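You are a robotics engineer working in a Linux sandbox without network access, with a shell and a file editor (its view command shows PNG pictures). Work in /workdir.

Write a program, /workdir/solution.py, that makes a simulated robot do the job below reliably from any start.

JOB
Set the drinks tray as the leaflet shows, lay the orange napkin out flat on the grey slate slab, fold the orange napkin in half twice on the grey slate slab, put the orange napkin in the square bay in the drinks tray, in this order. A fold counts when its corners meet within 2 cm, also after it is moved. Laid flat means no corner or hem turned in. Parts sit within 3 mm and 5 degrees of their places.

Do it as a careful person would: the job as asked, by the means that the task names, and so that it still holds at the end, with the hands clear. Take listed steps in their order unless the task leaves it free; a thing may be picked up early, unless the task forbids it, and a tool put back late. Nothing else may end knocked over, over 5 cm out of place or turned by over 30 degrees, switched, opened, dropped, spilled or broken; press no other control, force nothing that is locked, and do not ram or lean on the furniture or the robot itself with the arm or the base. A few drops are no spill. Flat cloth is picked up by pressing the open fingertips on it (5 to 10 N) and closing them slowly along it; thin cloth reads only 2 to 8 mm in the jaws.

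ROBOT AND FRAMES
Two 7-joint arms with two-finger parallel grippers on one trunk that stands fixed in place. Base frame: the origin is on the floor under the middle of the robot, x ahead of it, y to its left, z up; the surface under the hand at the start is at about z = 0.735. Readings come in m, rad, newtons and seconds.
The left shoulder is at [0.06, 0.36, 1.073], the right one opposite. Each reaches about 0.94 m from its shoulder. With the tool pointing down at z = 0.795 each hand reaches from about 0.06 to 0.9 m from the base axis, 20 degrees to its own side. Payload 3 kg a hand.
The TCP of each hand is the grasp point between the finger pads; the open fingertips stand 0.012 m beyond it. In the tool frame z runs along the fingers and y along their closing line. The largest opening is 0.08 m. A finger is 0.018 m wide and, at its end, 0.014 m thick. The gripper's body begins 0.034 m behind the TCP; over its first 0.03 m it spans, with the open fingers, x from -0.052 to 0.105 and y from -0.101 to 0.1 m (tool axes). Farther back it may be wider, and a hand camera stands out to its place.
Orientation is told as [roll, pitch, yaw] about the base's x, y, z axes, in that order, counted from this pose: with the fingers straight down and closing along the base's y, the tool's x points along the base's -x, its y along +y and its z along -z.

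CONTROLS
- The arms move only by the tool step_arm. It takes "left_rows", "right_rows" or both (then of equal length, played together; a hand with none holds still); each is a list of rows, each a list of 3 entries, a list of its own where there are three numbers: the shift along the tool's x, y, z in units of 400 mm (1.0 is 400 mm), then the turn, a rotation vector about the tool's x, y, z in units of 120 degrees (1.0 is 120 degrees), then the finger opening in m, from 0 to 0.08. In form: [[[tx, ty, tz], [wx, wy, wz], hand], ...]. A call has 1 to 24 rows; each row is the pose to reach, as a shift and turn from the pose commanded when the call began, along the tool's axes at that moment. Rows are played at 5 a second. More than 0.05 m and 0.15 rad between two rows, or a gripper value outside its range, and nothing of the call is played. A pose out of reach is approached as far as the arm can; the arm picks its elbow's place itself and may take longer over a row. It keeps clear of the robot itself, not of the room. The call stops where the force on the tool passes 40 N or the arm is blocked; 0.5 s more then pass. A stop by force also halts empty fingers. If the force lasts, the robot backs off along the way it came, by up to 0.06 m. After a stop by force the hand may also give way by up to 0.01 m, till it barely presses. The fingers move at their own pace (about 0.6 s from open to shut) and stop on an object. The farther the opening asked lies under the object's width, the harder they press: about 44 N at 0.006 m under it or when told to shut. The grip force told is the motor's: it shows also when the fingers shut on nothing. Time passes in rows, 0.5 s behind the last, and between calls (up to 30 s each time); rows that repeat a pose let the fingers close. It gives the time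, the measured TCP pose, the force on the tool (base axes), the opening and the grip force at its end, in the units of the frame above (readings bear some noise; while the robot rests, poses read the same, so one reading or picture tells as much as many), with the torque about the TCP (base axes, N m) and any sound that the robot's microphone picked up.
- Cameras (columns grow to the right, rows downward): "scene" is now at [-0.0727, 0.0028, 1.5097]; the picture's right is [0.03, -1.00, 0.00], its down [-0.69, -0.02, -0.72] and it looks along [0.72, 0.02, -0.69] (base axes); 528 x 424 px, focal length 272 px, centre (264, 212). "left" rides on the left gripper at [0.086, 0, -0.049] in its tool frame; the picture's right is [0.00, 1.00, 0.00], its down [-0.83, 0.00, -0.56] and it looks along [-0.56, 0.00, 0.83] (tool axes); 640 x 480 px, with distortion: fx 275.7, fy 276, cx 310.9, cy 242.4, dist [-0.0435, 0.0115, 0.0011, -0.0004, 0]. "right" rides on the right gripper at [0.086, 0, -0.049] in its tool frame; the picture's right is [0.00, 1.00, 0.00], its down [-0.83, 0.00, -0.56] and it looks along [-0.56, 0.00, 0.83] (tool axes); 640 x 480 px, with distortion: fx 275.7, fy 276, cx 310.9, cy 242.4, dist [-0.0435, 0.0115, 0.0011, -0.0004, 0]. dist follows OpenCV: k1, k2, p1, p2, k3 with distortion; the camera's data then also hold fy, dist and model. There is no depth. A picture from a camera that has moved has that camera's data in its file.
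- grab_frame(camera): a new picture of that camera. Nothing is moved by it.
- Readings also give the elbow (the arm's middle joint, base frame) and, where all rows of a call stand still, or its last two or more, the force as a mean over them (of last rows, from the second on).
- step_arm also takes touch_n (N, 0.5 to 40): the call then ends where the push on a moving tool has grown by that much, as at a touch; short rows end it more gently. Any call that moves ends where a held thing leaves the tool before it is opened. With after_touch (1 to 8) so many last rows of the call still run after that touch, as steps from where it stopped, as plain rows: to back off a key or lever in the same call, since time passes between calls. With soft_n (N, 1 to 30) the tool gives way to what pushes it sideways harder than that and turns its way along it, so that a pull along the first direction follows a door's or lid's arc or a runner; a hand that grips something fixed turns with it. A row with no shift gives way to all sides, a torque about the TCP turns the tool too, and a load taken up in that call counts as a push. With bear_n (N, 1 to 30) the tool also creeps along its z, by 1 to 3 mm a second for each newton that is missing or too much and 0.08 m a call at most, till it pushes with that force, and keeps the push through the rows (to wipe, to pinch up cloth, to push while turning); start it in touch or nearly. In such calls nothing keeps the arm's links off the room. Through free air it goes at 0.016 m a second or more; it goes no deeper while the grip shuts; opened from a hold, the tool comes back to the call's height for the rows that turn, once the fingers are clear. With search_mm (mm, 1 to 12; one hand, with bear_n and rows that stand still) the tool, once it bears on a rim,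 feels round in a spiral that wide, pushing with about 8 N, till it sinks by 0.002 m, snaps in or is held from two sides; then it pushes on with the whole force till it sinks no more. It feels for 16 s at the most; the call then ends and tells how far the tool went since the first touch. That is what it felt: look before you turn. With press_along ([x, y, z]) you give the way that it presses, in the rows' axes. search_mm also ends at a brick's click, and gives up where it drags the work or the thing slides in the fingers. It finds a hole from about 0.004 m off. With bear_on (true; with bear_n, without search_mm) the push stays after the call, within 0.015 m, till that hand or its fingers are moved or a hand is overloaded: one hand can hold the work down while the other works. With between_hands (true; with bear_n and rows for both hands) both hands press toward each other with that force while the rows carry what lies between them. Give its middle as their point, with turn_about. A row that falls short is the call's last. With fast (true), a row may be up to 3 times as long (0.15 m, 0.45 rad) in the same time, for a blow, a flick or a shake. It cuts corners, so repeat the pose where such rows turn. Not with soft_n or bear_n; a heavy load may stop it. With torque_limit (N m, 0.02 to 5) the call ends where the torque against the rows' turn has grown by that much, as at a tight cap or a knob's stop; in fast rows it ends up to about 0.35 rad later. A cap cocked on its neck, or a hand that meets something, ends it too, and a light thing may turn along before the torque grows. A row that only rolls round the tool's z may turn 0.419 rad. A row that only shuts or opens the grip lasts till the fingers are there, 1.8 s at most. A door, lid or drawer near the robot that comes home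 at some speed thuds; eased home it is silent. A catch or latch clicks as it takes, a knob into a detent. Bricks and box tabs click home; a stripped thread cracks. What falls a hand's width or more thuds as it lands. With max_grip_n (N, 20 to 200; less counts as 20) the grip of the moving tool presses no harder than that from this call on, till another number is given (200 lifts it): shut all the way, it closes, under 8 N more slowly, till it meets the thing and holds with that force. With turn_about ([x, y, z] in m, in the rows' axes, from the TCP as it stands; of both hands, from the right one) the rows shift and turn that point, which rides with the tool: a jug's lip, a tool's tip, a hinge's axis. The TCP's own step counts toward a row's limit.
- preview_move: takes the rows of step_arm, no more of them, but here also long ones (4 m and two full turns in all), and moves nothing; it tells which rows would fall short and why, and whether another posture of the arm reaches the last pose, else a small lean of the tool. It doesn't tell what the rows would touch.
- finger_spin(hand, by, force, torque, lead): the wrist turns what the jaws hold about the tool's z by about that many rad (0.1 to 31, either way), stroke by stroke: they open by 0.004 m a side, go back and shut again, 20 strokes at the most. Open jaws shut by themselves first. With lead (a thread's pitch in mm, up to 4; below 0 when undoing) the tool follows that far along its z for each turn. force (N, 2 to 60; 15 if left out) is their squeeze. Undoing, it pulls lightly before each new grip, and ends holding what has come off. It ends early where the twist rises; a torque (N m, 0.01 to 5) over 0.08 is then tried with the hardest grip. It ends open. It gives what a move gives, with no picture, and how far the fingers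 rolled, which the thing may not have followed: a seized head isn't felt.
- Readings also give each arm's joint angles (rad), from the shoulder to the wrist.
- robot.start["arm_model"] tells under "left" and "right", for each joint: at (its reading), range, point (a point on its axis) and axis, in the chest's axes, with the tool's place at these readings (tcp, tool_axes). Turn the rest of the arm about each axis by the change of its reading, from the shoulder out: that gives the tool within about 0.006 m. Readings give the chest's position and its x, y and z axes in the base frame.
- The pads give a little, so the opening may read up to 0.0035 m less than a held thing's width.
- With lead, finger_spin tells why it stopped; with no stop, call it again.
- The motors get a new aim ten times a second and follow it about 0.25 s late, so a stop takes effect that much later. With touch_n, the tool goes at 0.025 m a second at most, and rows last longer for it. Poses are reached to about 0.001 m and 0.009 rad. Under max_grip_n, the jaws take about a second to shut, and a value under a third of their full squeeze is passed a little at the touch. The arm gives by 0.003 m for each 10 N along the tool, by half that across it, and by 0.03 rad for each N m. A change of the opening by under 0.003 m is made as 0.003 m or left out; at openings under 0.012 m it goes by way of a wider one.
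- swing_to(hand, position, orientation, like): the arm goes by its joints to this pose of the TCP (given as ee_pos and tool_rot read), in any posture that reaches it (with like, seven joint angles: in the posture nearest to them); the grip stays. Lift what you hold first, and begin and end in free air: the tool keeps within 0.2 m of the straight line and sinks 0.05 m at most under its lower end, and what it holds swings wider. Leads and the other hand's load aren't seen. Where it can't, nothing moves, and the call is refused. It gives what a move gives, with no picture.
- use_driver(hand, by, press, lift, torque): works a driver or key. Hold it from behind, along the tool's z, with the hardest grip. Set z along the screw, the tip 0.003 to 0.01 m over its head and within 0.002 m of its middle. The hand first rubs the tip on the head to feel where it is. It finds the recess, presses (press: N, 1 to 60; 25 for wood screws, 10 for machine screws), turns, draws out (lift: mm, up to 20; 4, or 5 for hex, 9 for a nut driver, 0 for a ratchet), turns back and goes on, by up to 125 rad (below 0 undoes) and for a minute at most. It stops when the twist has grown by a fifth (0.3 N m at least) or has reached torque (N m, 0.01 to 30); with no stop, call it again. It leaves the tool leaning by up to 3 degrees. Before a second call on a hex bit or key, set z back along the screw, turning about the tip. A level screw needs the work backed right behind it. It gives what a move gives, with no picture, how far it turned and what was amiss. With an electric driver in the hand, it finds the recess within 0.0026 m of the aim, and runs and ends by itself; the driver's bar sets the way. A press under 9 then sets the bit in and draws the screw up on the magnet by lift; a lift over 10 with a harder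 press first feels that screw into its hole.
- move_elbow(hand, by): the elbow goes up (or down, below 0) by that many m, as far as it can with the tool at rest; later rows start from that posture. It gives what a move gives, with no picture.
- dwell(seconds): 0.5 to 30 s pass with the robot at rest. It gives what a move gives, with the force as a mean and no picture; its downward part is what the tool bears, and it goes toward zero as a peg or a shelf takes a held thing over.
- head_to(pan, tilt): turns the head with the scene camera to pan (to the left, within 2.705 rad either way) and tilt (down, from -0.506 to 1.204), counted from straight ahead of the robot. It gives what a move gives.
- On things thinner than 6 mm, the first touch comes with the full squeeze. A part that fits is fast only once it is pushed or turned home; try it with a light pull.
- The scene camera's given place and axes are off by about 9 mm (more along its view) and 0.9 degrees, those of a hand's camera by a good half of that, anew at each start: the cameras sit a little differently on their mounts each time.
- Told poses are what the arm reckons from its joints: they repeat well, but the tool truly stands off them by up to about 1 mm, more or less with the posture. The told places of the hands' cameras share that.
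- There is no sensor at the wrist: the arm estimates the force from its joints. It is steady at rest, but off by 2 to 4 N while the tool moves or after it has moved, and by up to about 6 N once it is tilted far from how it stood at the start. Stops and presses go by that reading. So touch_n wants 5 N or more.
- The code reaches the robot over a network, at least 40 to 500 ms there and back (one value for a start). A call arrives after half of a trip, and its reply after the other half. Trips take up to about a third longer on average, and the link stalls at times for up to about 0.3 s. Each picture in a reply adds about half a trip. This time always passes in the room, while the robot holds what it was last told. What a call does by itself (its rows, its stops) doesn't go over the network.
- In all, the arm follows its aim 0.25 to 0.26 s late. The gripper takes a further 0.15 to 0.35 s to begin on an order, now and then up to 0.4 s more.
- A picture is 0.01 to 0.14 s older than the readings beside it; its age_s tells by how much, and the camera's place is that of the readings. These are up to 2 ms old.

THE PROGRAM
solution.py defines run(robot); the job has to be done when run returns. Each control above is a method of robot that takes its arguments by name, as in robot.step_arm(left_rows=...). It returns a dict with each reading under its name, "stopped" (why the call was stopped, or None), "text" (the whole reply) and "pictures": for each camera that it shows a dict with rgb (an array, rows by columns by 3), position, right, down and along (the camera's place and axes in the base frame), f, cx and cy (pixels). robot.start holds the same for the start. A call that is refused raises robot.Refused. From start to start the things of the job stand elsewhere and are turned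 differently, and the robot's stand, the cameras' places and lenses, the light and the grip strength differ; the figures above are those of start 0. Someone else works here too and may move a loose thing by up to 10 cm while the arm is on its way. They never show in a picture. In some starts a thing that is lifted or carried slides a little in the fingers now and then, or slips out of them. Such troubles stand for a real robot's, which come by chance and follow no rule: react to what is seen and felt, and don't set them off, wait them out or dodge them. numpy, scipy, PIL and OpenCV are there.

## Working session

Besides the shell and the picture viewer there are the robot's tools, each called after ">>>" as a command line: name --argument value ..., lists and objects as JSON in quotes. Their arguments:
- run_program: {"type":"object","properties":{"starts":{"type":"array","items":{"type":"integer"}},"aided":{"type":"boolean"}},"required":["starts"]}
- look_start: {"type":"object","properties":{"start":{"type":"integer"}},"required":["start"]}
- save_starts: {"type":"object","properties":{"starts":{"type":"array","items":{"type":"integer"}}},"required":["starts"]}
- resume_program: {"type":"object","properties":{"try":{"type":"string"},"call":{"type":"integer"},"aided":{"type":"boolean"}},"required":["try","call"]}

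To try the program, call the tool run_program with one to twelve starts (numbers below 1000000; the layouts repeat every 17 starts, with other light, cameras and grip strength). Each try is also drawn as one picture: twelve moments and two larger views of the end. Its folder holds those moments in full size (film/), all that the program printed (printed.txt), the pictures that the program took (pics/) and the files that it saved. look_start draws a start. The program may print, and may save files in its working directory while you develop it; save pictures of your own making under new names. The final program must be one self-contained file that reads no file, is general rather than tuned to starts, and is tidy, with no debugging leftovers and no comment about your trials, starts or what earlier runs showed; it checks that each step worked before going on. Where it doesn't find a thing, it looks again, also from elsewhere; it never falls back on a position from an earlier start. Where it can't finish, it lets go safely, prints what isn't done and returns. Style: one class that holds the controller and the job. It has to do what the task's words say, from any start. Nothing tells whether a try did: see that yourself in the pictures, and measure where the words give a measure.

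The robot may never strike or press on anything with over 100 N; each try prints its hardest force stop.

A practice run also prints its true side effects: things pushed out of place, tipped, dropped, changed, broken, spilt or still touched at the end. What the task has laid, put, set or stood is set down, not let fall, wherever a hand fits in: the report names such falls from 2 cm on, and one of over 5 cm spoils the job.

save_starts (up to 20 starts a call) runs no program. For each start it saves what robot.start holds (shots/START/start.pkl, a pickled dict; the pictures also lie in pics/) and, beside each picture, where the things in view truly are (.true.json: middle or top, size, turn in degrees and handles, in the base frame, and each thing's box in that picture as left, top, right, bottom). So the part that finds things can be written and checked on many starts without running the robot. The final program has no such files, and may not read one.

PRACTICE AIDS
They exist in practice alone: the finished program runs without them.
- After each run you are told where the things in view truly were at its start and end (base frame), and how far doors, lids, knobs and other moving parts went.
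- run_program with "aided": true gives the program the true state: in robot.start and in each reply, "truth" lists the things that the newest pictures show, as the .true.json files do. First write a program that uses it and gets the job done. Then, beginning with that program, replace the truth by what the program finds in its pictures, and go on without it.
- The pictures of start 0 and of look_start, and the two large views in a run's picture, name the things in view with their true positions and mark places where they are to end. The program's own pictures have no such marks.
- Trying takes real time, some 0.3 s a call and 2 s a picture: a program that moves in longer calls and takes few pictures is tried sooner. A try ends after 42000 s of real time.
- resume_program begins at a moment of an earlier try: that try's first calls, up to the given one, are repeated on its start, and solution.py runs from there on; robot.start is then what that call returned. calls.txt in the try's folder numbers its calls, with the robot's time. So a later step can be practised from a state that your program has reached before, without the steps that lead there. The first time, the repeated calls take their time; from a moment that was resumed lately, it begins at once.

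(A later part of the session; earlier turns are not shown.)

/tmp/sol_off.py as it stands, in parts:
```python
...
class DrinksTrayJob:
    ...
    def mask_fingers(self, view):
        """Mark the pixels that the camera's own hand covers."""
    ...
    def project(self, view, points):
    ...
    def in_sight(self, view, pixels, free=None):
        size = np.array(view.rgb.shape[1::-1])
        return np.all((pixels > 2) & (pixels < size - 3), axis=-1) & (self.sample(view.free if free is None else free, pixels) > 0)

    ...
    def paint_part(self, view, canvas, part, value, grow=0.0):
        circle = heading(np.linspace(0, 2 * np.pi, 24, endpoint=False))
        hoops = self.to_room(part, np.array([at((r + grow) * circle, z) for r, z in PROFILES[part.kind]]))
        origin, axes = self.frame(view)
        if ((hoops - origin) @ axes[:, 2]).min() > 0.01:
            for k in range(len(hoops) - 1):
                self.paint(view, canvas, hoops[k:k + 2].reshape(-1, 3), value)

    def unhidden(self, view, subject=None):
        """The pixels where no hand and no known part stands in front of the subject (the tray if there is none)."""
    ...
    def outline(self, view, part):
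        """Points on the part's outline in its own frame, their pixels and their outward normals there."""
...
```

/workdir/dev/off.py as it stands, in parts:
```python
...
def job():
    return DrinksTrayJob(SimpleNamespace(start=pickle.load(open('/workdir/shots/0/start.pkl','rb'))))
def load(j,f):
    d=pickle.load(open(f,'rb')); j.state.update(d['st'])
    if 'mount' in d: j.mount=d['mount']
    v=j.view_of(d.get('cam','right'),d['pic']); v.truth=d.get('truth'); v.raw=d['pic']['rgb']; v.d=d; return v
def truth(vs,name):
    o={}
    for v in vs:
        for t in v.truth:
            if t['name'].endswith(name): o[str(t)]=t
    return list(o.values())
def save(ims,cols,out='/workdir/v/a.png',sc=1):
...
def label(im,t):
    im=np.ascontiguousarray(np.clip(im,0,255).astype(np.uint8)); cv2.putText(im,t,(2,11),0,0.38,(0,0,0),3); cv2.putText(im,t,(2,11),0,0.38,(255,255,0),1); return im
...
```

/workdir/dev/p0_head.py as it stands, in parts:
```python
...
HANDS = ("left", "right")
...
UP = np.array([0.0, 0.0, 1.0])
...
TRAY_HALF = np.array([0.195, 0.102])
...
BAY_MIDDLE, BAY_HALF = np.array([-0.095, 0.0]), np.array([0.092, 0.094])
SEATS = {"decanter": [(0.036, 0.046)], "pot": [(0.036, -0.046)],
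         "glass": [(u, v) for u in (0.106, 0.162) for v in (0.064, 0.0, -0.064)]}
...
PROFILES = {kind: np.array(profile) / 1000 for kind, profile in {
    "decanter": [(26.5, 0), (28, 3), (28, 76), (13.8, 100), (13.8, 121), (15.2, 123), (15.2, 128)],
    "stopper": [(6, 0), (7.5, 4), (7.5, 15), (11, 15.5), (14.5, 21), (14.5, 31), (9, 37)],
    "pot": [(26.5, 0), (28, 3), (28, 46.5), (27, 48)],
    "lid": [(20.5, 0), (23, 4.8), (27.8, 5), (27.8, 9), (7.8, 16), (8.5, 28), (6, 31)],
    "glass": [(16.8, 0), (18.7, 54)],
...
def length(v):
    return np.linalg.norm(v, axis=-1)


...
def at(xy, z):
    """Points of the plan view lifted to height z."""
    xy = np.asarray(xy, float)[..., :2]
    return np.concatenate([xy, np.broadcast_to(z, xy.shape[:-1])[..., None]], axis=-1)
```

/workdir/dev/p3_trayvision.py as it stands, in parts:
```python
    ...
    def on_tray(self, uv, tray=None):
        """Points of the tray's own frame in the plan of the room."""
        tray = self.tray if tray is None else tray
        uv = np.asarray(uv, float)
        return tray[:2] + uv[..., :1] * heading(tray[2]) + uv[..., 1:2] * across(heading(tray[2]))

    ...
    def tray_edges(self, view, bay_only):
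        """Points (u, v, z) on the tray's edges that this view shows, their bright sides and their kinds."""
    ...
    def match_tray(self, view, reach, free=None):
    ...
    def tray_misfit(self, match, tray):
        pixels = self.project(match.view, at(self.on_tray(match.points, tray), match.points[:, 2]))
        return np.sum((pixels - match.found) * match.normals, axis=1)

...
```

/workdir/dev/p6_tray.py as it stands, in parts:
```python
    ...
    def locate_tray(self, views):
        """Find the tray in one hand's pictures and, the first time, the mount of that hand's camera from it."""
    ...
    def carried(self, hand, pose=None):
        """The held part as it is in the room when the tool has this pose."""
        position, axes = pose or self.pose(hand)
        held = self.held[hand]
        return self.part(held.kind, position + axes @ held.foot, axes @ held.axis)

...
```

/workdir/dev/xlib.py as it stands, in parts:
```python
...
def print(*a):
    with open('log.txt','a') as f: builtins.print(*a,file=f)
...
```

```bash
cd /workdir; cut -c1-250 runs/007_start1/log.txt | head -75; echo; echo START0; tail -22 runs/007_start0/log.txt | cut -c1-260
```

```text
   tray 5 [ -1.2  -5.  -16.4] [0.83 0.86 0.91 0.91 0.75]
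   tray 5 [  1.8  -4.9 -13.6] [0.38 0.38 0.48 0.42 0.26]
   tray 5 [ 0.1 -0.   0. ] [0.9  0.91 0.94 0.92 0.8 ]
   tray 11 [ 2.4  6.1 16.7] [0.84 0.79 0.83 0.88 0.82 0.87]
   tray 11 [-0.8  6.4 16.8] [0.35 0.81 0.31 0.63 0.75 1.  ]
   tray 11 [ 0.1 -0.  -0.2] [0.92 0.86 0.92 0.94 0.83 0.89]
SURVEY 49.1 [ 0.7824 -0.0599 -1.5543] [('pot', array([ 0.559, -0.059]), np.float64(0.79), np.float64(0.85)), ('lid', array([ 0.655, -0.322]), np.float64(0.52), np.float64(0.62)), ('gla', array([0.588, 0.048]), np.float64(0.97), np.float64(0.74)), ('g
PLAN decanter right merit 12.3 [  50. -180. -180.] [ 0.9721 -0.3317  0.735 ] [ 0.829  -0.0951  0.744 ]  49.1
   fit 12 decanter [-0.4  0.2  0. ] [0. 0. 0.] q 0.76 err [-1.4 -1.5 -0. ]
   fit 13 decanter [-0.4  0.1  0. ] [0. 0. 0.] q 0.54 err [-1.7 -1.4 -0. ]
   fit 14 decanter [-0.2  0.   0. ] [0. 0. 0.] q 0.62 err [-1.9 -1.4 -0. ]
 take True 65.4 64.5 [0.9713, -0.3308, 0.8482] [0.  0.6 0.6] [0.0, 0.876, -3.14] [4.5, -2.4, 2.6] 0.0258 37.5  []
   tray 15 [-0.8 -0.2  1. ] [0.91]
  !right 73.6 75.6 [0.8286, -0.0931, 0.8565] [0. 0. 0.] [0.003, 0.873, -3.136] [0.8, -2.1, -2.6] 0.0258 36.9 stopped in row 8 (right hand): the force on the tool changed by as muc []
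 put True [-1.7 -2.3  1. ] 77.1 79.4 [0.828, -0.0949, 0.8964] [-0.6 -1.8 -0.1] [0.003, 0.871, -3.136] [1.7, -1.5, -1.8] 0.0357 0.1  []
PLAN stopper right merit 12.7 [-10.  82.  45.] [ 0.8329 -0.372   0.735 ] [ 0.8283 -0.0953  0.857 ]  77.1
   fit 19 stopper [-0.7  1.5  0. ] [0. 0. 0.] q 0.61 err [-1.8  0.5 -0.5]
   fit 20 stopper [-0.4 -3.   0. ] [0. 0. 0.] q 0.45 err [-2.2 -2.5 -0.5]
   fit 21 stopper [-3.2  3.3  0. ] [0. 0. 0.] q 0.13 err [-2.4  0.7 -1.5]
 take True 88.9 90.3 [0.8308, -0.3746, 0.7661] [-1.  -1.1 -0.8] [-0.003, -0.176, 1.437] [0.8, -0.3, -0.5] 0.0286 37.6  []
   tray 22 [ 0.5  0.2 -3. ] [0.89]
   fit 22 decanter [-1.   0.3  0. ] [0. 0. 0.] q 0.80 err [-2.3 -1.8  1. ]
  !right 96.0 99.5 [0.8269, -0.1008, 0.8913] [0. 0. 0.] [-0.003, -0.183, 0.787] [1.3, 0.5, 0.0] 0.0286 37.7 stopped in row 8 (right hand): the force on the tool changed by as muc []
  !right 113.2 122.9 [0.8322, -0.0995, 0.8875] [0. 0. 0.] [0.0, -0.185, 0.787] [-3.1, 2.5, 5.5] 0.0286 37.9  []
 put True [-3.3 -0.8  0.5] 116.2 127.6 [0.832, -0.1003, 0.9213] [0. 0. 0.] [-0.007, -0.178, 0.789] [-0.6, -0.9, -2.3] 0.0367 0.0  []
PLAN pot left merit 17.7 [-12. -53. -38.] [ 0.5585 -0.0589  0.735 ] [ 0.7367 -0.0965  0.744 ]  116.2
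   fit 26 pot [ 2.  -0.4  0. ] [0. 0. 0.] q 0.95 err [ 0.5 -1.3  0. ]
   fit 27 pot [0.2 0.  0. ] [0. 0. 0.] q 0.63 err [ 0.7 -1.3  0. ]
   fit 28 pot [-0.9 -0.9  0. ] [0. 0. 0.] q 0.66 err [ 0.8 -1.2  0. ]
 take True 135.3 144.1 [0.5595, -0.0599, 0.7821] [-1.2 -0.6  0.4] [0.004, -0.217, -0.915] [1.6, -0.2, 0.7] 0.0558 37.4  []
   tray 29 [ 2.1 -0.5  3.8] [0.78]
  !left 140.7 151.7 [0.737, -0.098, 0.8021] [0. 0. 0.] [0.007, -0.22, -0.656] [0.5, 0.8, 0.3] 0.0558 37.8 stopped in row 5 (left hand): the force on the tool changed by as much []
  !left 145.8 159.2 [0.7367, -0.0974, 0.7908] [0. 0. 0.] [0.002, -0.22, -0.663] [0.8, 1.2, 0.9] 0.0558 38.8 stopped in row 3 (left hand): it sank and bears again, or is held from []
 put True [ 3.9 -1.2  1. ] 148.6 163.0 [0.7371, -0.0972, 0.8306] [ 0.4  0.2 -0.2] [0.002, -0.222, -0.663] [1.6, 0.4, 0.4] 0.0636 0.1  []
PLAN lid right merit 16.8 [  0. 135.  45.] [ 0.6549 -0.3216  0.735 ] [ 0.7389 -0.0972  0.787 ]  148.6
   fit 33 lid [-2.3  1.5  0. ] [0. 0. 0.] q 0.60 err [-4.4 -0.1  0.5]
   fit 34 lid [ 1.9 -0.7  0. ] [0. 0. 0.] q 0.64 err [-2.5 -0.8  0.5]
   fit 35 lid [-0.7 -0.8  0. ] [0. 0. 0.] q 0.71 err [-2.2 -0.6  0.5]
 take True 168.6 179.4 [0.6534, -0.3194, 0.7648] [-1.1  1.4  0.3] [0.0, -0.003, 2.365] [0.5, 0.5, -2.0] 0.0163 35.9  []
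   tray 36 [-2.2  0.7 -0. ] [0.89]
   fit 36 pot [-3.4 -0.8  0. ] [0. 0. 0.] q 0.92 err [-1.6 -1.4  1. ]
  !right 175.8 188.7 [0.7345, -0.0947, 0.8202] [0. 0. 0.] [0.006, -0.002, 0.794] [0.9, 0.1, -1.9] 0.0163 36.6 stopped in row 5 (right hand): the force on the tool changed by as muc []
  !right 180.9 196.3 [0.735, -0.0947, 0.8136] [0. 0. 0.] [-0.005, -0.019, 0.8] [1.2, -0.5, 1.0] 0.0163 36.6 stopped in row 3 (right hand): it sank and bears again, or is held fro []
 put True [ 1.4 -1.4  3.5] 183.6 199.8 [0.7353, -0.0946, 0.8533] [ 0.3  0.1 -0.3] [-0.005, -0.019, 0.8] [1.9, -0.6, -2.0] 0.0241 0.0  []
PLAN glass right merit 16.4 [-15.  60.  60.] [ 0.5717 -0.3177  0.735 ] [ 0.848  -0.1645  0.744 ]  183.6
   fit 40 glass [0.3 1.7 0. ] [0. 0. 0.] q 0.62 err [-1.  1.  0.]
   fit 41 glass [0.1 0.3 0. ] [0. 0. 0.] q 0.56 err [-0.9  1.2  0. ]
   fit 42 glass [-0.8  0.7  0. ] [0. 0. 0.] q 0.51 err [-0.7  0.9  0. ]
 take True 196.0 213.2 [0.5724, -0.3158, 0.7838] [ 0.3 -0.  -0.1] [-0.002, -0.263, 1.047] [0.9, 0.1, -0.4] 0.0371 37.8  []
   tray 43 [-0.1 -0.2 -2.3] [0.95]
  !right 203.0 222.6 [0.8493, -0.1644, 0.7931] [0. 0. 0.] [0.0, -0.265, 1.047] [0.6, 1.9, 0.1] 0.0371 38.0 stopped in row 8 (right hand): the force on the tool changed by as muc []
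 put True [-2.3 -0.9  1. ] 205.6 226.6 [0.849, -0.1651, 0.8335] [-0.3 -0.7  0.4] [0.0, -0.265, 1.047] [-0.3, 1.2, -1.2] 0.0449 0.0  []
PLAN glass right merit 17.7 [-7. 60. 60.] [ 0.5613 -0.2279  0.735 ] [ 0.8486 -0.2209  0.744 ]  205.6
   fit 47 glass [0.1 1.  0. ] [0. 0. 0.] q 0.61 err [-0.7  0.1  0. ]
   fit 48 glass [0.1 0.7 0. ] [0. 0. 0.] q 0.47 err [-0.5  0.8  0. ]
   fit 49 glass [-0.9  0.8  0. ] [0. 0. 0.] q 0.43 err [-0.4  0.6  0. ]
 take True 217.5 239.8 [0.5611, -0.2272, 0.7821] [-0.4 -1.  -1. ] [-0.002, -0.129, 1.045] [0.8, -0.1, -0.2] 0.0377 37.4  []
   tray 50 [-0.1  0.1 -0.2] [0.93]
  !right 223.4 247.7 [0.849, -0.2239, 0.8039] [0. 0. 0.] [-0.004, -0.128, 1.044] [-0.1, 0.1, -1.2] 0.0377 38.3 stopped in row 5 (right hand): the force on the tool changed by as muc []
  !right 228.0 255.3 [0.8492, -0.2205, 0.7899] [0. 0. 0.] [-0.007, -0.129, 1.047] [0.9, -0.8, -0.2] 0.0377 38.1 stopped in row 3 (right hand): it sank and bears again, or is held fro []
 put True [-0.6 -0.8  1. ] 230.7 259.1 [0.8497, -0.2202, 0.8296] [ 0.5  0.3 -0.3] [-0.007, -0.131, 1.047] [1.1, -0.2, -2.4] 0.0449 0.0  []
PLAN glass right merit 16.5 [-5. 68. 60.] [ 0.6092 -0.1465  0.735 ] [ 0.7835 -0.1658  0.744 ]  230.7
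   fit 54 glass [-0.6  0.4  0. ] [0. 0. 0.] q 0.59 err [-1.4 -0.1  0. ]
   fit 55 glass [0.4 1.4 0. ] [0. 0. 0.] q 0.46 err [-1.   1.3  0. ]
   fit 56 glass [-0.4  0.4  0. ] [0. 0. 0.] q 0.33 err [-0.4  0.7  0. ]
 take True 242.6 272.5 [0.609, -0.1447, 0.782] [ 0.   0.  -0.7] [0.004, -0.091, 1.176] [0.7, -0.8, -0.8] 0.0377 38.3  []
   tray 57 [ 0.2 -0.2  0.3] [0.89]
  !right 248.9 281.3 [0.7847, -0.1655, 0.7898] [0. 0. 0.] [0.002, -0.096, 1.051] [1.4, 1.4, -1.2] 0.0377 38.2 stopped in row 8 (right hand): the force on the tool changed by as muc []
 put True [-1.2  0.   1. ] 251.5 285.0 [0.7845, -0.1661, 0.8302] [-0.2 -0.6  0.4] [0.002, -0.096, 1.049] [1.8, 0.0, -3.0] 0.0449 0.0  []
PLAN glass right merit 17.2 [-2. 53. 53.] [ 0.8055 -0.3109  0.735 ] [ 0.7847 -0.222   0.744 ]  251.5
   fit 61 glass [-0.5  1.1  0. ] [0. 0. 0.] q 0.62 err [-1.   0.2  0. ]
   fit 62 glass [0.8 0.4 0. ] [0. 0. 0.] q 0.57 err [-0.2  0.6  0. ]
   fit 63 glass [-0.8  0.7  0. ] [0. 0. 0.] q 0.52 err [-1.   0.4  0. ]
 take True 261.3 295.7 [0.8047, -0.3105, 0.7823] [-1.1 -1.1 -0.1] [0.003, -0.044, 0.914] [0.5, -0.4, -0.7] 0.036 37.9  []
   tray 64 [ 0.1  0.6 -0.1] [0.92]

START0
  !right 123.0 127.0 [0.7426, 0.0258, 0.8875] [0. 0. 0.] [0.002, -0.183, 1.176] [0.8, 1.4, 3.4] 0.0287 43.3 stopped in row 8 (right hand): the force on the tool changed by as muc []
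 put True [-1.1 -0.7  1.5] 125.7 130.6 [0.7423, 0.025, 0.9279] [-0.3 -0.8  0.4] [0.002, -0.183, 1.175] [0.1, -0.8, 2.2] 0.0367 0.1  []
PLAN pot right merit 2.9 [  20.  165. -158.] [ 0.6299 -0.2848  0.735 ] [0.8323 0.0105 0.744 ]  125.7
   fit 26 pot [-0.1  0.   0. ] [0. 0. 0.] q 1.00 err [-0.1  1.3  0. ]
   fit 27 pot [0.1 0.1 0. ] [0. 0. 0.] q 0.98 err [-0.1  1.3  0. ]
   fit 28 pot [-0.2 -0.9  0. ] [0. 0. 0.] q 0.96 err [-0.2  1.5  0. ]
 take True 145.0 152.4 [0.6296, -0.2861, 0.7838] [-0.3 -1.4  1.4] [0.005, 0.349, 2.882] [-0.5, -0.3, 0.7] 0.0554 44.0  []
   tray 29 [ 0.5  0.4 -0.4] [0.88]
  !right 153.1 163.4 [0.8336, 0.0089, 0.8041] [0. 0. 0.] [0.016, 0.351, -2.745] [3.1, 0.7, 0.0] 0.0554 43.6 stopped in row 6 (right hand): the force on the tool changed by as muc []
  !right 161.8 177.1 [0.8364, 0.0092, 0.7937] [0. 0. 0.] [0.004, 0.325, -2.74] [0.4, -0.8, -0.7] 0.0554 44.0  ['right hand out of reach, approached as far as the arm can: row 3 (row 3: the arm is stretched; short by 0.0 m and 0.0 rad)']
 put True [-4.2  1.9  1. ] 164.9 180.9 [0.8376, 0.0093, 0.8345] [1.2 0.1 0.8] [0.004, 0.326, -2.74] [-0.3, -1.1, 0.6] 0.0635 0.0  []
PLAN lid right merit 11.2 [  20.  -90. -158.] [ 0.5726 -0.3742  0.735 ] [0.8328 0.0109 0.787 ]  164.9
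   fit 33 lid [ 2.  -0.1  0. ] [0. 0. 0.] q 0.60 err [ 0.6 -0.3  0.5]
   fit 34 lid [ 0.7 -0.2  0. ] [0. 0. 0.] q 0.59 err [ 1.3 -0.5  0.5]
   fit 35 lid [1.  1.2 0. ] [0. 0. 0.] q 0.64 err [0.3 0.8 0.5]
 take True 182.6 195.2 [0.5757, -0.3735, 0.7666] [ 0.4  1.  -0.3] [-0.002, 0.353, -1.572] [0.1, -0.5, 1.5] 0.0164 40.3  []
   tray 36 [-0.3 -0.1 -0.1] [0.87]
   fit 36 pot [-2.7 -0.9  0. ] [0. 0. 0.] q 0.00 err [-7.3  0.9  1. ]
  !right 196.7 211.6 [0.8315, 0.0113, 0.8222] [0. 0. 0.] [-0.011, 0.351, -2.758] [-0.7, -0.5, 1.4] 0.0164 40.2 stopped in row 5 (right hand): the force on the tool changed by as muc []
  !right 209.8 233.0 [0.8433, 0.0117, 0.8168] [0. 0. 0.] [0.005, 0.353, -2.756] [-1.7, -0.6, 0.9] 0.0163 40.4 stopped in row 3 (right hand): it sank and bears again, or is held fro []
 put True [-7.3 -0.1  3.5] 212.7 237.8 [0.8433, 0.0117, 0.8563] [ 0.   0.  -0.5] [0.005, 0.353, -2.756] [-0.5, 0.9, 2.2] 0.0242 0.2  []
PLAN glass left merit 13.8 [  25. -158. -158.] [ 0.5312 -0.0299  0.735 ] [0.8622 0.0766 0.744 ]  212.7
```

```bash
cd /workdir; grep -v "^   tray" runs/007_start9/log.txt | cut -c1-330 | sed -n '16,70p'
```

```text
 put True [ 0.8 -0.9  1.5] 116.3 111.1 [0.7599, 0.02, 0.9268] [ 0.1 -0.2 -0.4] [0.0, -0.171, 1.567] [0.2, 0.3, -0.2] 0.0375 0.2  []
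PLAN pot right merit 0.2 [-30.  53.  30.] [ 0.651  -0.3331  0.735 ] [0.8514 0.0155 0.744 ]  116.3
   fit 26 pot [-0.1  1.5  0. ] [0. 0. 0.] q 0.88 err [0.9 1.4 0. ]
   fit 27 pot [-0.2 -0.6  0. ] [0. 0. 0.] q 0.68 err [0.7 0.8 0. ]
   fit 28 pot [ 1.6 -1.2  0. ] [0. 0. 0.] q 0.73 err [0.3 0.6 0. ]
 take True 135.2 132.0 [0.6526, -0.333, 0.7832] [ 1.9 -0.8  0.3] [-0.003, -0.522, 0.925] [0.0, 1.0, 1.6] 0.055 31.5  []
  !right 144.2 143.5 [0.8514, 0.0169, 0.8034] [0. 0. 0.] [0.003, -0.52, 0.526] [-0.4, 1.3, -3.1] 0.055 30.9 stopped in row 4 (right hand): the force on the tool changed by as muc []
  !right 153.4 156.8 [0.8588, 0.0194, 0.7985] [0. 0. 0.] [0.016, -0.518, 0.503] [3.0, 0.1, 4.4] 0.055 32.1  ['right hand out of reach, approached as far as the arm can: row 3 (row 3: the arm is stretched; short by 0.0 m and 0.0 rad)']
 put True [-3.8  0.8 -5. ] 157.6 162.9 [0.8584, 0.021, 0.8343] [0. 0. 0.] [0.021, -0.511, 0.501] [1.8, 0.4, -3.0] 0.064 0.0  []
PLAN lid right merit 8.5 [ 5. 60. 68.] [ 0.5658 -0.3668  0.735 ] [0.65  0.12  0.735] RELAY 157.6
   fit 33 lid [2.2 3.7 0. ] [0. 0. 0.] q 0.64 err [1.9 2.9 0.5]
   fit 34 lid [-0.9 -1.5  0. ] [0. 0. 0.] q 0.73 err [1.  1.3 0.5]
   fit 35 lid [ 1.6 -1.1  0. ] [0. 0. 0.] q 0.77 err [0.6 1.2 0.5]
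 take True 176.3 183.2 [0.5688, -0.3653, 0.7654] [ 1.8 -0.6  0.2] [-0.003, 0.087, 1.051] [-0.5, 0.8, 2.0] 0.0165 29.8  []
  !right 185.9 194.0 [0.6504, 0.1198, 0.7655] [0. 0. 0.] [-0.009, 0.087, 1.182] [0.6, 0.7, 0.5] 0.0165 29.9 stopped in row 5 (right hand): the force on the tool changed by as muc []
 put True [0.  2.  0.5] 189.2 197.7 [0.6506, 0.1197, 0.8051] [ 0.2 -0.1 -0.4] [-0.009, 0.087, 1.182] [-0.1, 0.3, -1.1] 0.0245 0.0  []
PLAN lid left merit 10.5 [ 22. 158. 150.] [0.65  0.12  0.735] [0.8512 0.0168 0.787 ]  189.2
   fit 40 lid [-1.9 -1.   0. ] [0. 0. 0.] q 0.30 err [-1.9  1.   0.5]
 take False 216.0 223.8 [0.6474, 0.1196, 0.7954] [-2.6 -0.4 -0.1] [-0.002, 0.389, 2.74] [0.8, 1.3, -0.3] 0.0323 0.0  []
SURVEY 274.4 [ 0.8037 -0.0172  1.511 ] [('dec', array([0.76 , 0.022]), 0, 0), ('sto', array([0.76 , 0.022]), 0, 0), ('pot', array([0.852, 0.016]), 0, 0), ('lid', array([0.65 , 0.119]), np.float64(0.8), np.float64(0.63)), ('gla', array([ 0.56 , -0.046]), np.float64(1.08), np.float64(0.63)), ('gla', array([ 0.615, -0.255]), np.flo
PLAN lid left merit 10.1 [ 22. 158. 150.] [0.6498 0.1189 0.735 ] [0.8518 0.016  0.787 ]  274.4
   fit 52 lid [-1.9  0.6  0. ] [0. 0. 0.] q 0.55 err [-2.1  1.6  0.5]
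   fit 53 lid [-1.2 -1.7  0. ] [0. 0. 0.] q 0.52 err [-3.3 -0.1  0.5]
   fit 54 lid [1.6 0.  0. ] [0. 0. 0.] q 0.42 err [-0.7  0.9 -0.5]
 take True 309.7 308.5 [0.6467, 0.1185, 0.7674] [-0.   0.6  0.4] [0.002, 0.389, 2.747] [1.2, 0.8, 1.5] 0.0168 26.6  []
   fit 55 pot [-0.  -0.8  0. ] [0. 0. 0.] q 0.05 err [-5.5 -0.5 -5. ]
  !left 318.2 319.3 [0.85, 0.0161, 0.8336] [0. 0. 0.] [0.004, 0.391, 2.625] [2.6, 1.2, 3.1] 0.0168 26.9 stopped in row 4 (left hand): the force on the tool changed by as much []
  !left 327.6 333.7 [0.8578, 0.0141, 0.8301] [0. 0. 0.] [0.056, 0.361, 2.695] [2.6, 1.2, 2.3] 0.0168 26.4 stopped in row 3 (left hand): it sank and bears again, or is held from ['left hand out of reach, approached as far as the arm can: row 3 (row 3: the arm is stretched; short by 0.0 m and 0.0 rad)']
 put True [-12.5   1.5  -6.5] 330.9 339.4 [0.8571, 0.0145, 0.8694] [-0.7  0.4 -0.7] [0.052, 0.367, 2.694] [0.2, 2.5, 0.2] 0.0248 0.1  []
PLAN glass left merit 12.4 [-20. -22. -22.] [0.5612 0.1023 0.735 ] [0.8718 0.0851 0.744 ]  330.9
   fit 59 glass [ 3.5 -0.9  0. ] [0. 0. 0.] q 0.52 err [3.7 0.4 0. ]
   fit 60 glass [ 1.1 -0.7  0. ] [0. 0. 0.] q 0.49 err [ 4.8 -0.3  0. ]
   fit 61 glass [0.6 0.7 0. ] [0. 0. 0.] q 0.48 err [ 5.4 -0.6 -1. ]
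 take True 349.8 357.2 [0.5658, 0.1007, 0.7828] [ 0.  -0.  -1.6] [0.002, -0.356, -0.389] [1.3, 1.9, 1.3] 0.0352 31.6  []
  !left 358.3 367.1 [0.8734, 0.0849, 0.8046] [0. 0. 0.] [0.002, -0.363, -0.393] [0.4, -0.3, 1.0] 0.0352 31.7 stopped in row 4 (left hand): the force on the tool changed by as much []
  !left 361.6 371.4 [0.8783, 0.0829, 0.7911] [0. 0. 0.] [0.004, -0.36, -0.391] [-1.4, 1.5, 1.6] 0.0352 31.3 stopped in row 3 (left hand): it sank and bears again, or is held from ['left hand out of reach, approached as far as the arm can: row 3 (row 3: the arm is stretched; short by 0.0 m and 0.0 rad)']
 put True [1.2 1.9 1. ] 364.6 375.8 [0.8783, 0.0826, 0.8308] [ 0.  -0.3 -0.3] [0.003, -0.358, -0.391] [-0.2, 1.3, 0.3] 0.0452 0.0  []
PLAN glass left merit 15.4 [-30. -60. -60.] [0.6405 0.0244 0.735 ] [0.8778 0.1418 0.744 ]  364.6
   fit 66 glass [ 2.3 -3.7  0. ] [0. 0. 0.] q 0.52 err [ 2.8 -3.2  0. ]
   fit 67 glass [ 0.6 -1.2  0. ] [0. 0. 0.] q 0.40 err [ 3.5 -4.4  0. ]
 take False 375.2 385.8 [0.643, 0.0207, 0.7855] [ 0.2 -0.1  0.6] [0.002, -0.522, -1.049] [-0.5, 1.2, 1.9] 0.0532 0.0  []
SURVEY 428.8 [ 0.804  -0.0169  1.5109] [('dec', array([0.76 , 0.022]), 0, 0), ('sto', array([0.76 , 0.022]), 0, 0), ('pot', array([0.852, 0.016]), 0, 0), ('lid', array([0.852, 0.016]), 0, 0), ('gla', array([0.874, 0.085]), 0, 0), ('gla', array([ 0.615, -0.254]), np.float64(1.02), np.float64(0.63)), ('gla', array([ 0.56 , -0.045]
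PLAN glass left merit 15.4 [-30. -60. -60.] [0.6406 0.0246 0.735 ] [0.8776 0.141  0.744 ]  428.8
   fit 79 glass [ 2.3 -3.3  0. ] [0. 0. 0.] q 0.52 err [ 2.8 -2.8  0. ]
   fit 80 glass [ 1.3 -1.7  0. ] [0. 0. 0.] q 0.42 err [ 4.1 -4.4  0. ]
 take False 449.7 444.5 [0.6432, 0.0223, 0.7847] [ 0.4  1.1 -0.2] [-0.004, -0.524, -1.045] [0.9, 0.5, 1.2] 0.053 0.1  []
SURVEY 503.8 [ 0.8034 -0.0176  1.5109] [('dec', array([0.76 , 0.021]), 0, 0), ('sto', array([0.76 , 0.021]), 0, 0), ('pot', array([0.851, 0.016]), 0, 0), ('lid', array([0.851, 0.016]), 0, 0), ('gla', array([0.874, 0.084]), 0, 0), ('gla', array([ 0.559, -0.046]), np.float64(1.09), np.float64(0.64)), ('gla', array([ 0.554, -0.198]
PLAN glass left merit 15.4 [-30. -60. -60.] [0.6401 0.0243 0.735 ] [0.877  0.1402 0.744 ]  503.8
   fit 92 glass [ 2.9 -2.9  0. ] [0. 0. 0.] q 0.49 err [ 3.  -2.6  0. ]
   fit 93 glass [ 1.1 -2.   0. ] [0. 0. 0.] q 0.44 err [ 4.1 -4.6  0. ]
 take False 525.6 504.1 [0.6431, 0.0211, 0.7848] [ 0.1 -0.3 -0.1] [-0.002, -0.524, -1.045] [0.8, 2.9, 1.2] 0.053 0.1  []
SURVEY 579.5 [ 0.8034 -0.0175  1.511 ] [('dec', array([0.76 , 0.021]), 0, 0), ('sto', array([0.76 , 0.021]), 0, 0), ('pot', array([0.851, 0.016]), 0, 0), ('lid', array([0.851, 0.016]), 0, 0), ('gla', array([0.874, 0.084]), 0, 0), ('gla', array([ 0.559, -0.046]), np.float64(1.09), np.float64(0.63)), ('gla', array([ 0.615, -0.255]
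PLAN glass left merit 15.5 [-30. -60. -60.] [0.64   0.0241 0.735 ] [0.8769 0.1404 0.744 ]  579.5
   fit 105 glass [ 2.9 -3.   0. ] [0. 0. 0.] q 0.49 err [ 2.9 -2.8  0. ]
   fit 106 glass [ 0.8 -1.9  0. ] [0. 0. 0.] q 0.44 err [ 3.7 -4.8  0. ]
```

```bash
cd /workdir; cat >> dev/off.py <<'E'
def full(f):
    j=job(); d=pickle.load(open(f,'rb'))
    j.white=d['white']; j.tray=d['tray']; j.parts=d['parts']; j.held=d['held']
    return j,load(j,f)
def dots(im,P,c,sc=1):
    for q in P: cv2.circle(im,tuple(np.round(np.clip((q+0.5)*sc-0.5,-9999,9999)).astype(int).tolist()),1 if sc>1.5 else 0,c,-1)
def overlay(j,v,parts=None,sc=1):
    im=cv2.resize(v.raw,None,fx=sc,fy=sc,interpolation=cv2.INTER_CUBIC)
    for p in (j.parts+([j.carried(v.camera)] if j.held.get(v.camera) else []) if parts is None else parts):
        try: dots(im,j.outline(v,p)[1],(255,0,255),sc)
        except Exception as e: pass
    P=j.tray_edges(v,False)[0]; dots(im,j.project(v,at(j.on_tray(P),P[:,2])),(0,255,255),sc)
    return im
def G(p): return sorted(glob.glob('/workdir/runs/'+p))
E
cat > /tmp/o.py <<'E'
exec(open('/workdir/dev/off.py').read())
ims=[]
for f in sys.argv[3:]:
    j,v=full(G(f+'*.pkl')[0]); ims.append(label(overlay(j,v,sc=float(sys.argv[2])),f)); print(f,j.mount[v.camera]*1e3)
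save(ims,int(sys.argv[1]))
E
python3 /tmp/o.py 2 1 007_start1/029 007_start9/066 007_start9/067 007_start1/021
```

```text
007_start1/029 [-1.5982  5.8915  6.2344  4.6805 -0.615  -0.7256]
007_start9/066 [-3.0302  3.4176  4.1589 -5.6578  7.3837  8.8832]
007_start9/067 [-3.0302  3.4176  4.1589 -5.6578  7.3837  8.8832]
007_start1/021 [-3.9939  0.5497 -1.6892  0.1568  4.2514 -1.7497]
```

View /workdir/v/a.png

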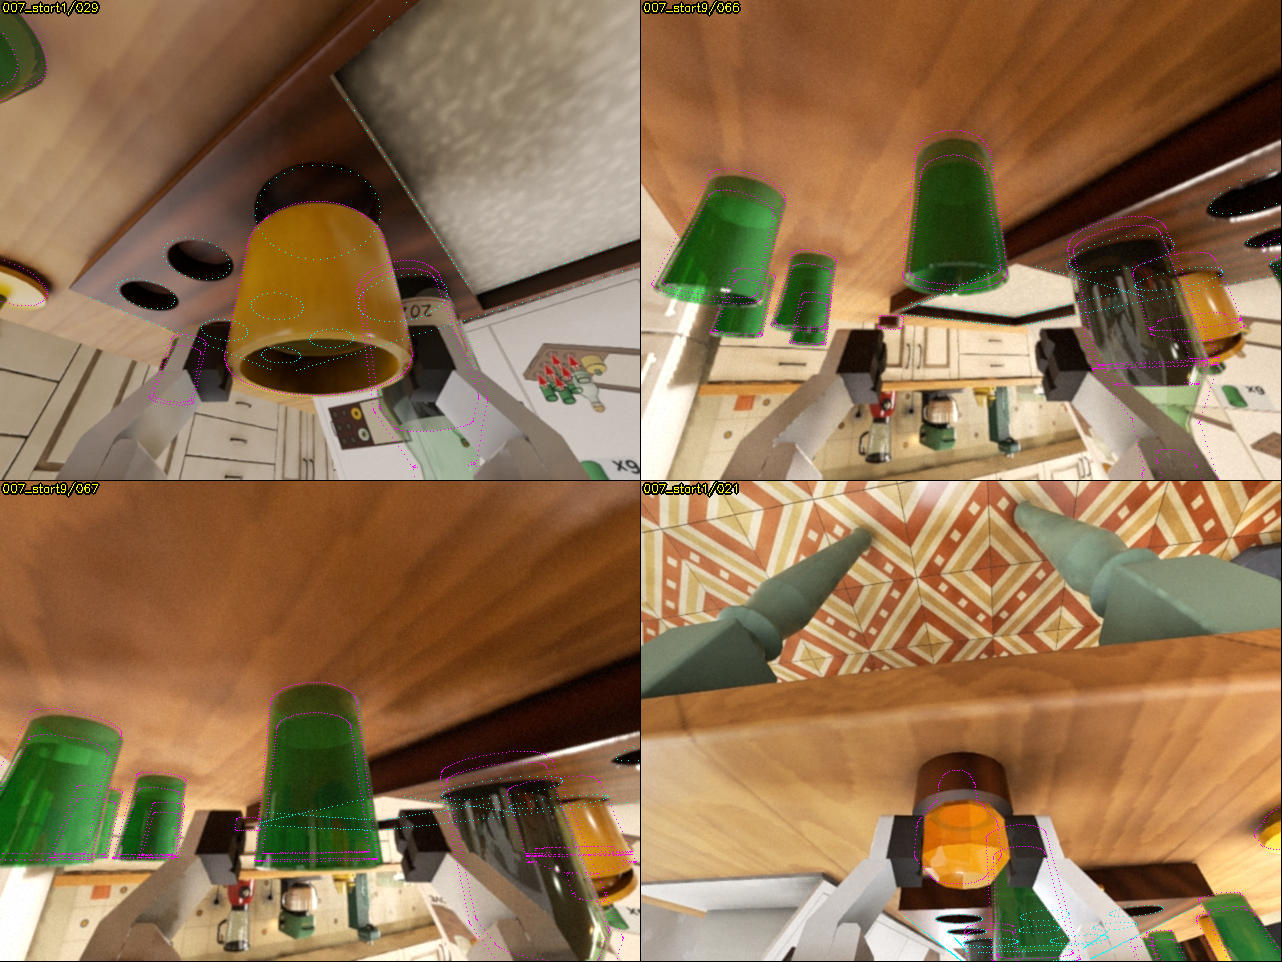

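```bash
cd /workdir
cat > dev/t_ba.py <<'E'
exec(open('/workdir/dev/off.py').read())
runs=sys.argv[1:]
D=[]
for r in runs:
    fs=G(r+'/*.pkl'); jl,_=full(fs[-1]); 
    fs=fs[:11]+[f for f in fs if os.path.basename(f)[3]=='p'][::4]
    vs=[]
    for f in fs:
        j,v=full(f); j.mount=jl.mount; j.mask_fingers(v)
        if j.held[v.camera]: j.paint_part(v,v.free,j.carried(v.camera),0,0.003)
        v.free=j.unhidden(v); vs.append(v)
    t=truth(vs,'walnut drinks tray')[0]
    D.append((jl,vs,{h:jl.tray.copy() for h in HANDS},t)); print(r,len(vs),{h:jl.mount[h]*1e3 for h in HANDS})
names=['top','floor','hu','hv','bu','bhu','bhv','du','dv','dr','pu','pv','pr','g1','g2','gv','gr']
m0=np.array([TRAY_TOP,TRAY_FLOOR,*TRAY_HALF,BAY_MIDDLE[0],*BAY_HALF,*SEATS['decanter'][0],SEAT_RADIUS['decanter'],*SEATS['pot'][0],SEAT_RADIUS['pot'],SEATS['glass'][0][0],SEATS['glass'][3][0],SEATS['glass'][0][1],SEAT_RADIUS['glass']])
def setm(m):
    global TRAY_TOP,TRAY_FLOOR,TRAY_HALF,BAY_MIDDLE,BAY_HALF,SEATS,SEAT_RADIUS
    TRAY_TOP,TRAY_FLOOR=m[:2]; TRAY_HALF=m[2:4].copy(); BAY_MIDDLE=np.array([m[4],0]); BAY_HALF=m[5:7].copy()
    SEATS={'decanter':[tuple(m[7:9])],'pot':[tuple(m[10:12])],'glass':[(u,v) for u in m[13:15] for v in (m[15],0,-m[15])]}
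    SEAT_RADIUS={'decanter':m[9],'pot':m[12],'glass':m[16]}
m=m0.copy()
for reach in (6,4,3,2,2):
    M=[]
    for k,(j,vs,trays,t) in enumerate(D):
        for v in vs:
            setm(m); j.tray=trays[v.camera]
            P=j.tray_edges(v,False)[0]; shown=j.in_sight(v,j.project(v,at(j.on_tray(P),P[:,2])))
            mt=j.match_tray(v,reach); J=[]
            for i in range(len(m)):
                for e in (1e-8,-1e-8):
                    setm(m+e*np.eye(len(m))[i]); Q=j.tray_edges(v,False)[0]
                    if Q.shape==P.shape: break
                J.append(((Q-P)/e)[shown])
            mt.J=np.array(J); mt.P=mt.points.copy(); mt.k=k
            if len(mt.P)>10: M.append(mt)
    def res(x):
        out=[(x[:len(m)]-m0)/0.002]
        Y=x[len(m):].reshape(len(D),2,9)
        for k,(j,vs,trays,t) in enumerate(D):
            for i,h in enumerate(HANDS): trays[h]=Y[k,i,:3]; j.mount[h]=Y[k,i,3:].copy()
        for mt in M:
            j=D[mt.k][0]; mt.points=mt.P+np.tensordot(x[:len(m)]-m,mt.J,1)
            out.append(mt.weights*j.tray_misfit(mt,D[mt.k][2][mt.view.camera]))
        return np.concatenate(out)
    x=np.concatenate([m]+[np.r_[tr[h],j.mount[h]] for j,_,tr,_ in D for h in HANDS])
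    x=least_squares(res,x,loss='cauchy',f_scale=reach/4,x_scale=0.001,max_nfev=12).x; r=res(x); m=x[:len(m)]
    print(reach,np.median(abs(r[r!=0])),' '.join(f'{n}={a*1e3:.1f}' for n,a in zip(names,m)))
for j,vs,tr,t in D: print({h:j.mount[h]*1e3 for h in HANDS},[np.round((tr[h][:2]-t['centre'][:2])*1e3,1) for h in HANDS])
pickle.dump({r:(d[0].mount,d[2]) for r,d in zip(runs,D)},open('/workdir/dev/ba.pkl','wb'))
E
time python3 dev/t_ba.py 007_start0 007_start1 007_start9
```

```text
007_start0 15 {'left': array([ 0.1372, -5.0322, 16.2942, -2.7232,  1.2971,  8.7901]), 'right': array([-4.8783,  4.666 , -1.9598, 10.2336, -0.9917, -2.7958])}
007_start1 21 {'left': array([-1.5982,  5.8915,  6.2344,  4.6805, -0.615 , -0.7256]), 'right': array([-3.9939,  0.5497, -1.6892,  0.1568,  4.2514, -1.7497])}
007_start9 17 {'left': array([-3.0302,  3.4176,  4.1589, -5.6578,  7.3837,  8.8832]), 'right': array([ 7.1582, -0.0429, -5.3965,  0.9505,  1.3533,  1.2655])}
6 0.24168841962221055 top=756.9 floor=743.9 hu=195.1 hv=101.8 bu=-94.9 bhu=92.0 bhv=94.0 du=36.0 dv=45.9 dr=28.8 pu=36.1 pv=-50.1 pr=28.7 g1=106.1 g2=162.0 gv=64.0 gr=17.6
4 0.22880050447053096 top=756.9 floor=743.9 hu=195.0 hv=101.8 bu=-94.9 bhu=92.0 bhv=94.0 du=36.1 dv=45.9 dr=28.8 pu=36.1 pv=-50.1 pr=28.8 g1=106.1 g2=162.0 gv=64.0 gr=17.6
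3 0.22165073442230693 top=756.8 floor=743.8 hu=195.0 hv=101.8 bu=-94.9 bhu=92.0 bhv=94.0 du=36.0 dv=45.9 dr=28.8 pu=36.1 pv=-50.1 pr=28.8 g1=106.1 g2=162.0 gv=64.0 gr=17.6
2 0.2126706906938573 top=756.8 floor=743.8 hu=194.9 hv=101.8 bu=-94.9 bhu=92.0 bhv=94.0 du=36.0 dv=45.9 dr=28.8 pu=36.1 pv=-50.1 pr=28.8 g1=106.0 g2=162.0 gv=64.0 gr=17.6
2 0.21137625265493842 top=756.7 floor=743.8 hu=194.9 hv=101.8 bu=-94.9 bhu=92.0 bhv=94.0 du=36.0 dv=45.9 dr=28.8 pu=36.1 pv=-50.1 pr=28.8 g1=106.0 g2=162.0 gv=64.0 gr=17.6
{'left': array([ 0.1505, -5.2699, 16.6732, -3.2288,  1.3275,  8.6588]), 'right': array([-5.0153,  4.8011, -1.4296, 10.8529, -0.6624, -3.4004])} [array([-0.7,  1.1]), array([-0.9,  0.9])]
{'left': array([-1.6641,  5.5569,  6.6119,  4.0741, -0.3716, -0.8611]), 'right': array([-4.4713,  0.4092, -1.1937, -0.1082,  5.0929, -1.4754])} [array([-1.,  0.]), array([-1.6, -0.8])]
{'left': array([-3.9175,  2.0528,  4.5763, -9.1241,  9.8115,  8.2038]), 'right': array([ 6.7067, -0.0396, -4.9532,  1.1413,  2.3551,  0.5043])} [array([-0.3,  0.2]), array([ 0.7, -0.1])]
real	0m31.319s
user	0m36.953s
sys	0m0.833s
```

```bash
cd /workdir; sed -i 's/"pot": \[(0.036, -0.046)\]/"pot": [(0.036, -0.05)]/; s/SEAT_RADIUS = .*/SEAT_RADIUS = {"decanter": 0.0288, "pot": 0.0288, "glass": 0.0176}/' dev/p0_head.py; grep -n "SEATS =\|SEAT_RADIUS =" dev/p0_head.py
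cat > /tmp/c.py <<'E'
exec(open('/workdir/dev/off.py').read())
ba=pickle.load(open('/workdir/dev/ba.pkl','rb'))
for r in ba:
    j=job(); vs=[]
    for f in G(r+'/*.pkl')[:11]: vs.append(load(j,f))
    j.mount={h:np.zeros(6) for h in j.mount}
    for v in vs: j.mask_fingers(v)
    for h,V in (('left',vs[:5]),('right',vs[5:])):
        j.locate_tray(V); print(r,h,np.round((j.mount[h]-ba[r][0][h])*1e3,1),np.round((j.tray-ba[r][1][h])*1e3,1))
ims=[]
for r in ba:
  for kind in ('stopper','lid','glass','decanter'):
    for f in G(r+f'/*t{kind}.pkl')[:2]:
        j,v=full(f); j.mount=ba[r][0]
        p=min([p for p in j.parts if p.kind==kind],key=lambda p:length(p.foot-v.tool[0]))
        im=overlay(j,v,[p],2); c=(j.project(v,p.foot+UP*PROFILES[kind][-1,1]*(0.55 if kind!='decanter' else .7))*2).astype(int); R=200 if kind in('glass','decanter') else 150
        ims.append(label(cv2.resize(im[max(c[1]-R,0):c[1]+R,c[0]-R:c[0]+R],(300,300),interpolation=cv2.INTER_AREA),f[14:-4]))
save(ims[:20],5)
E
python3 /tmp/c.py
```

```text
32:SEATS = {"decanter": [(0.036, 0.046)], "pot": [(0.036, -0.05)],
34:SEAT_RADIUS = {"decanter": 0.0288, "pot": 0.0288, "glass": 0.0176}
007_start0 left [-0.   0.  -0.4 -0.2  0.1  0. ] [ 0.   0.  -0.2]
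007_start0 right [ 0.1 -0.1 -0.5 -0.5 -0.3  0.6] [ 0.1 -0.  -0.2]
007_start1 left [ 0.   0.4 -0.3  0.7 -0.2  0.3] [-0.1 -0.1 -0.4]
007_start1 right [ 0.4  0.2 -0.5  0.3 -0.7 -0.2] [ 0. -0.  0.]
007_start9 left [ 0.9  1.2 -0.4  3.1 -2.3  0.6] [-0.2 -0.2 -0.8]
007_start9 right [ 0.5 -0.  -0.4 -0.2 -1.   0.7] [ 0.1 -0.  -0.6]
```

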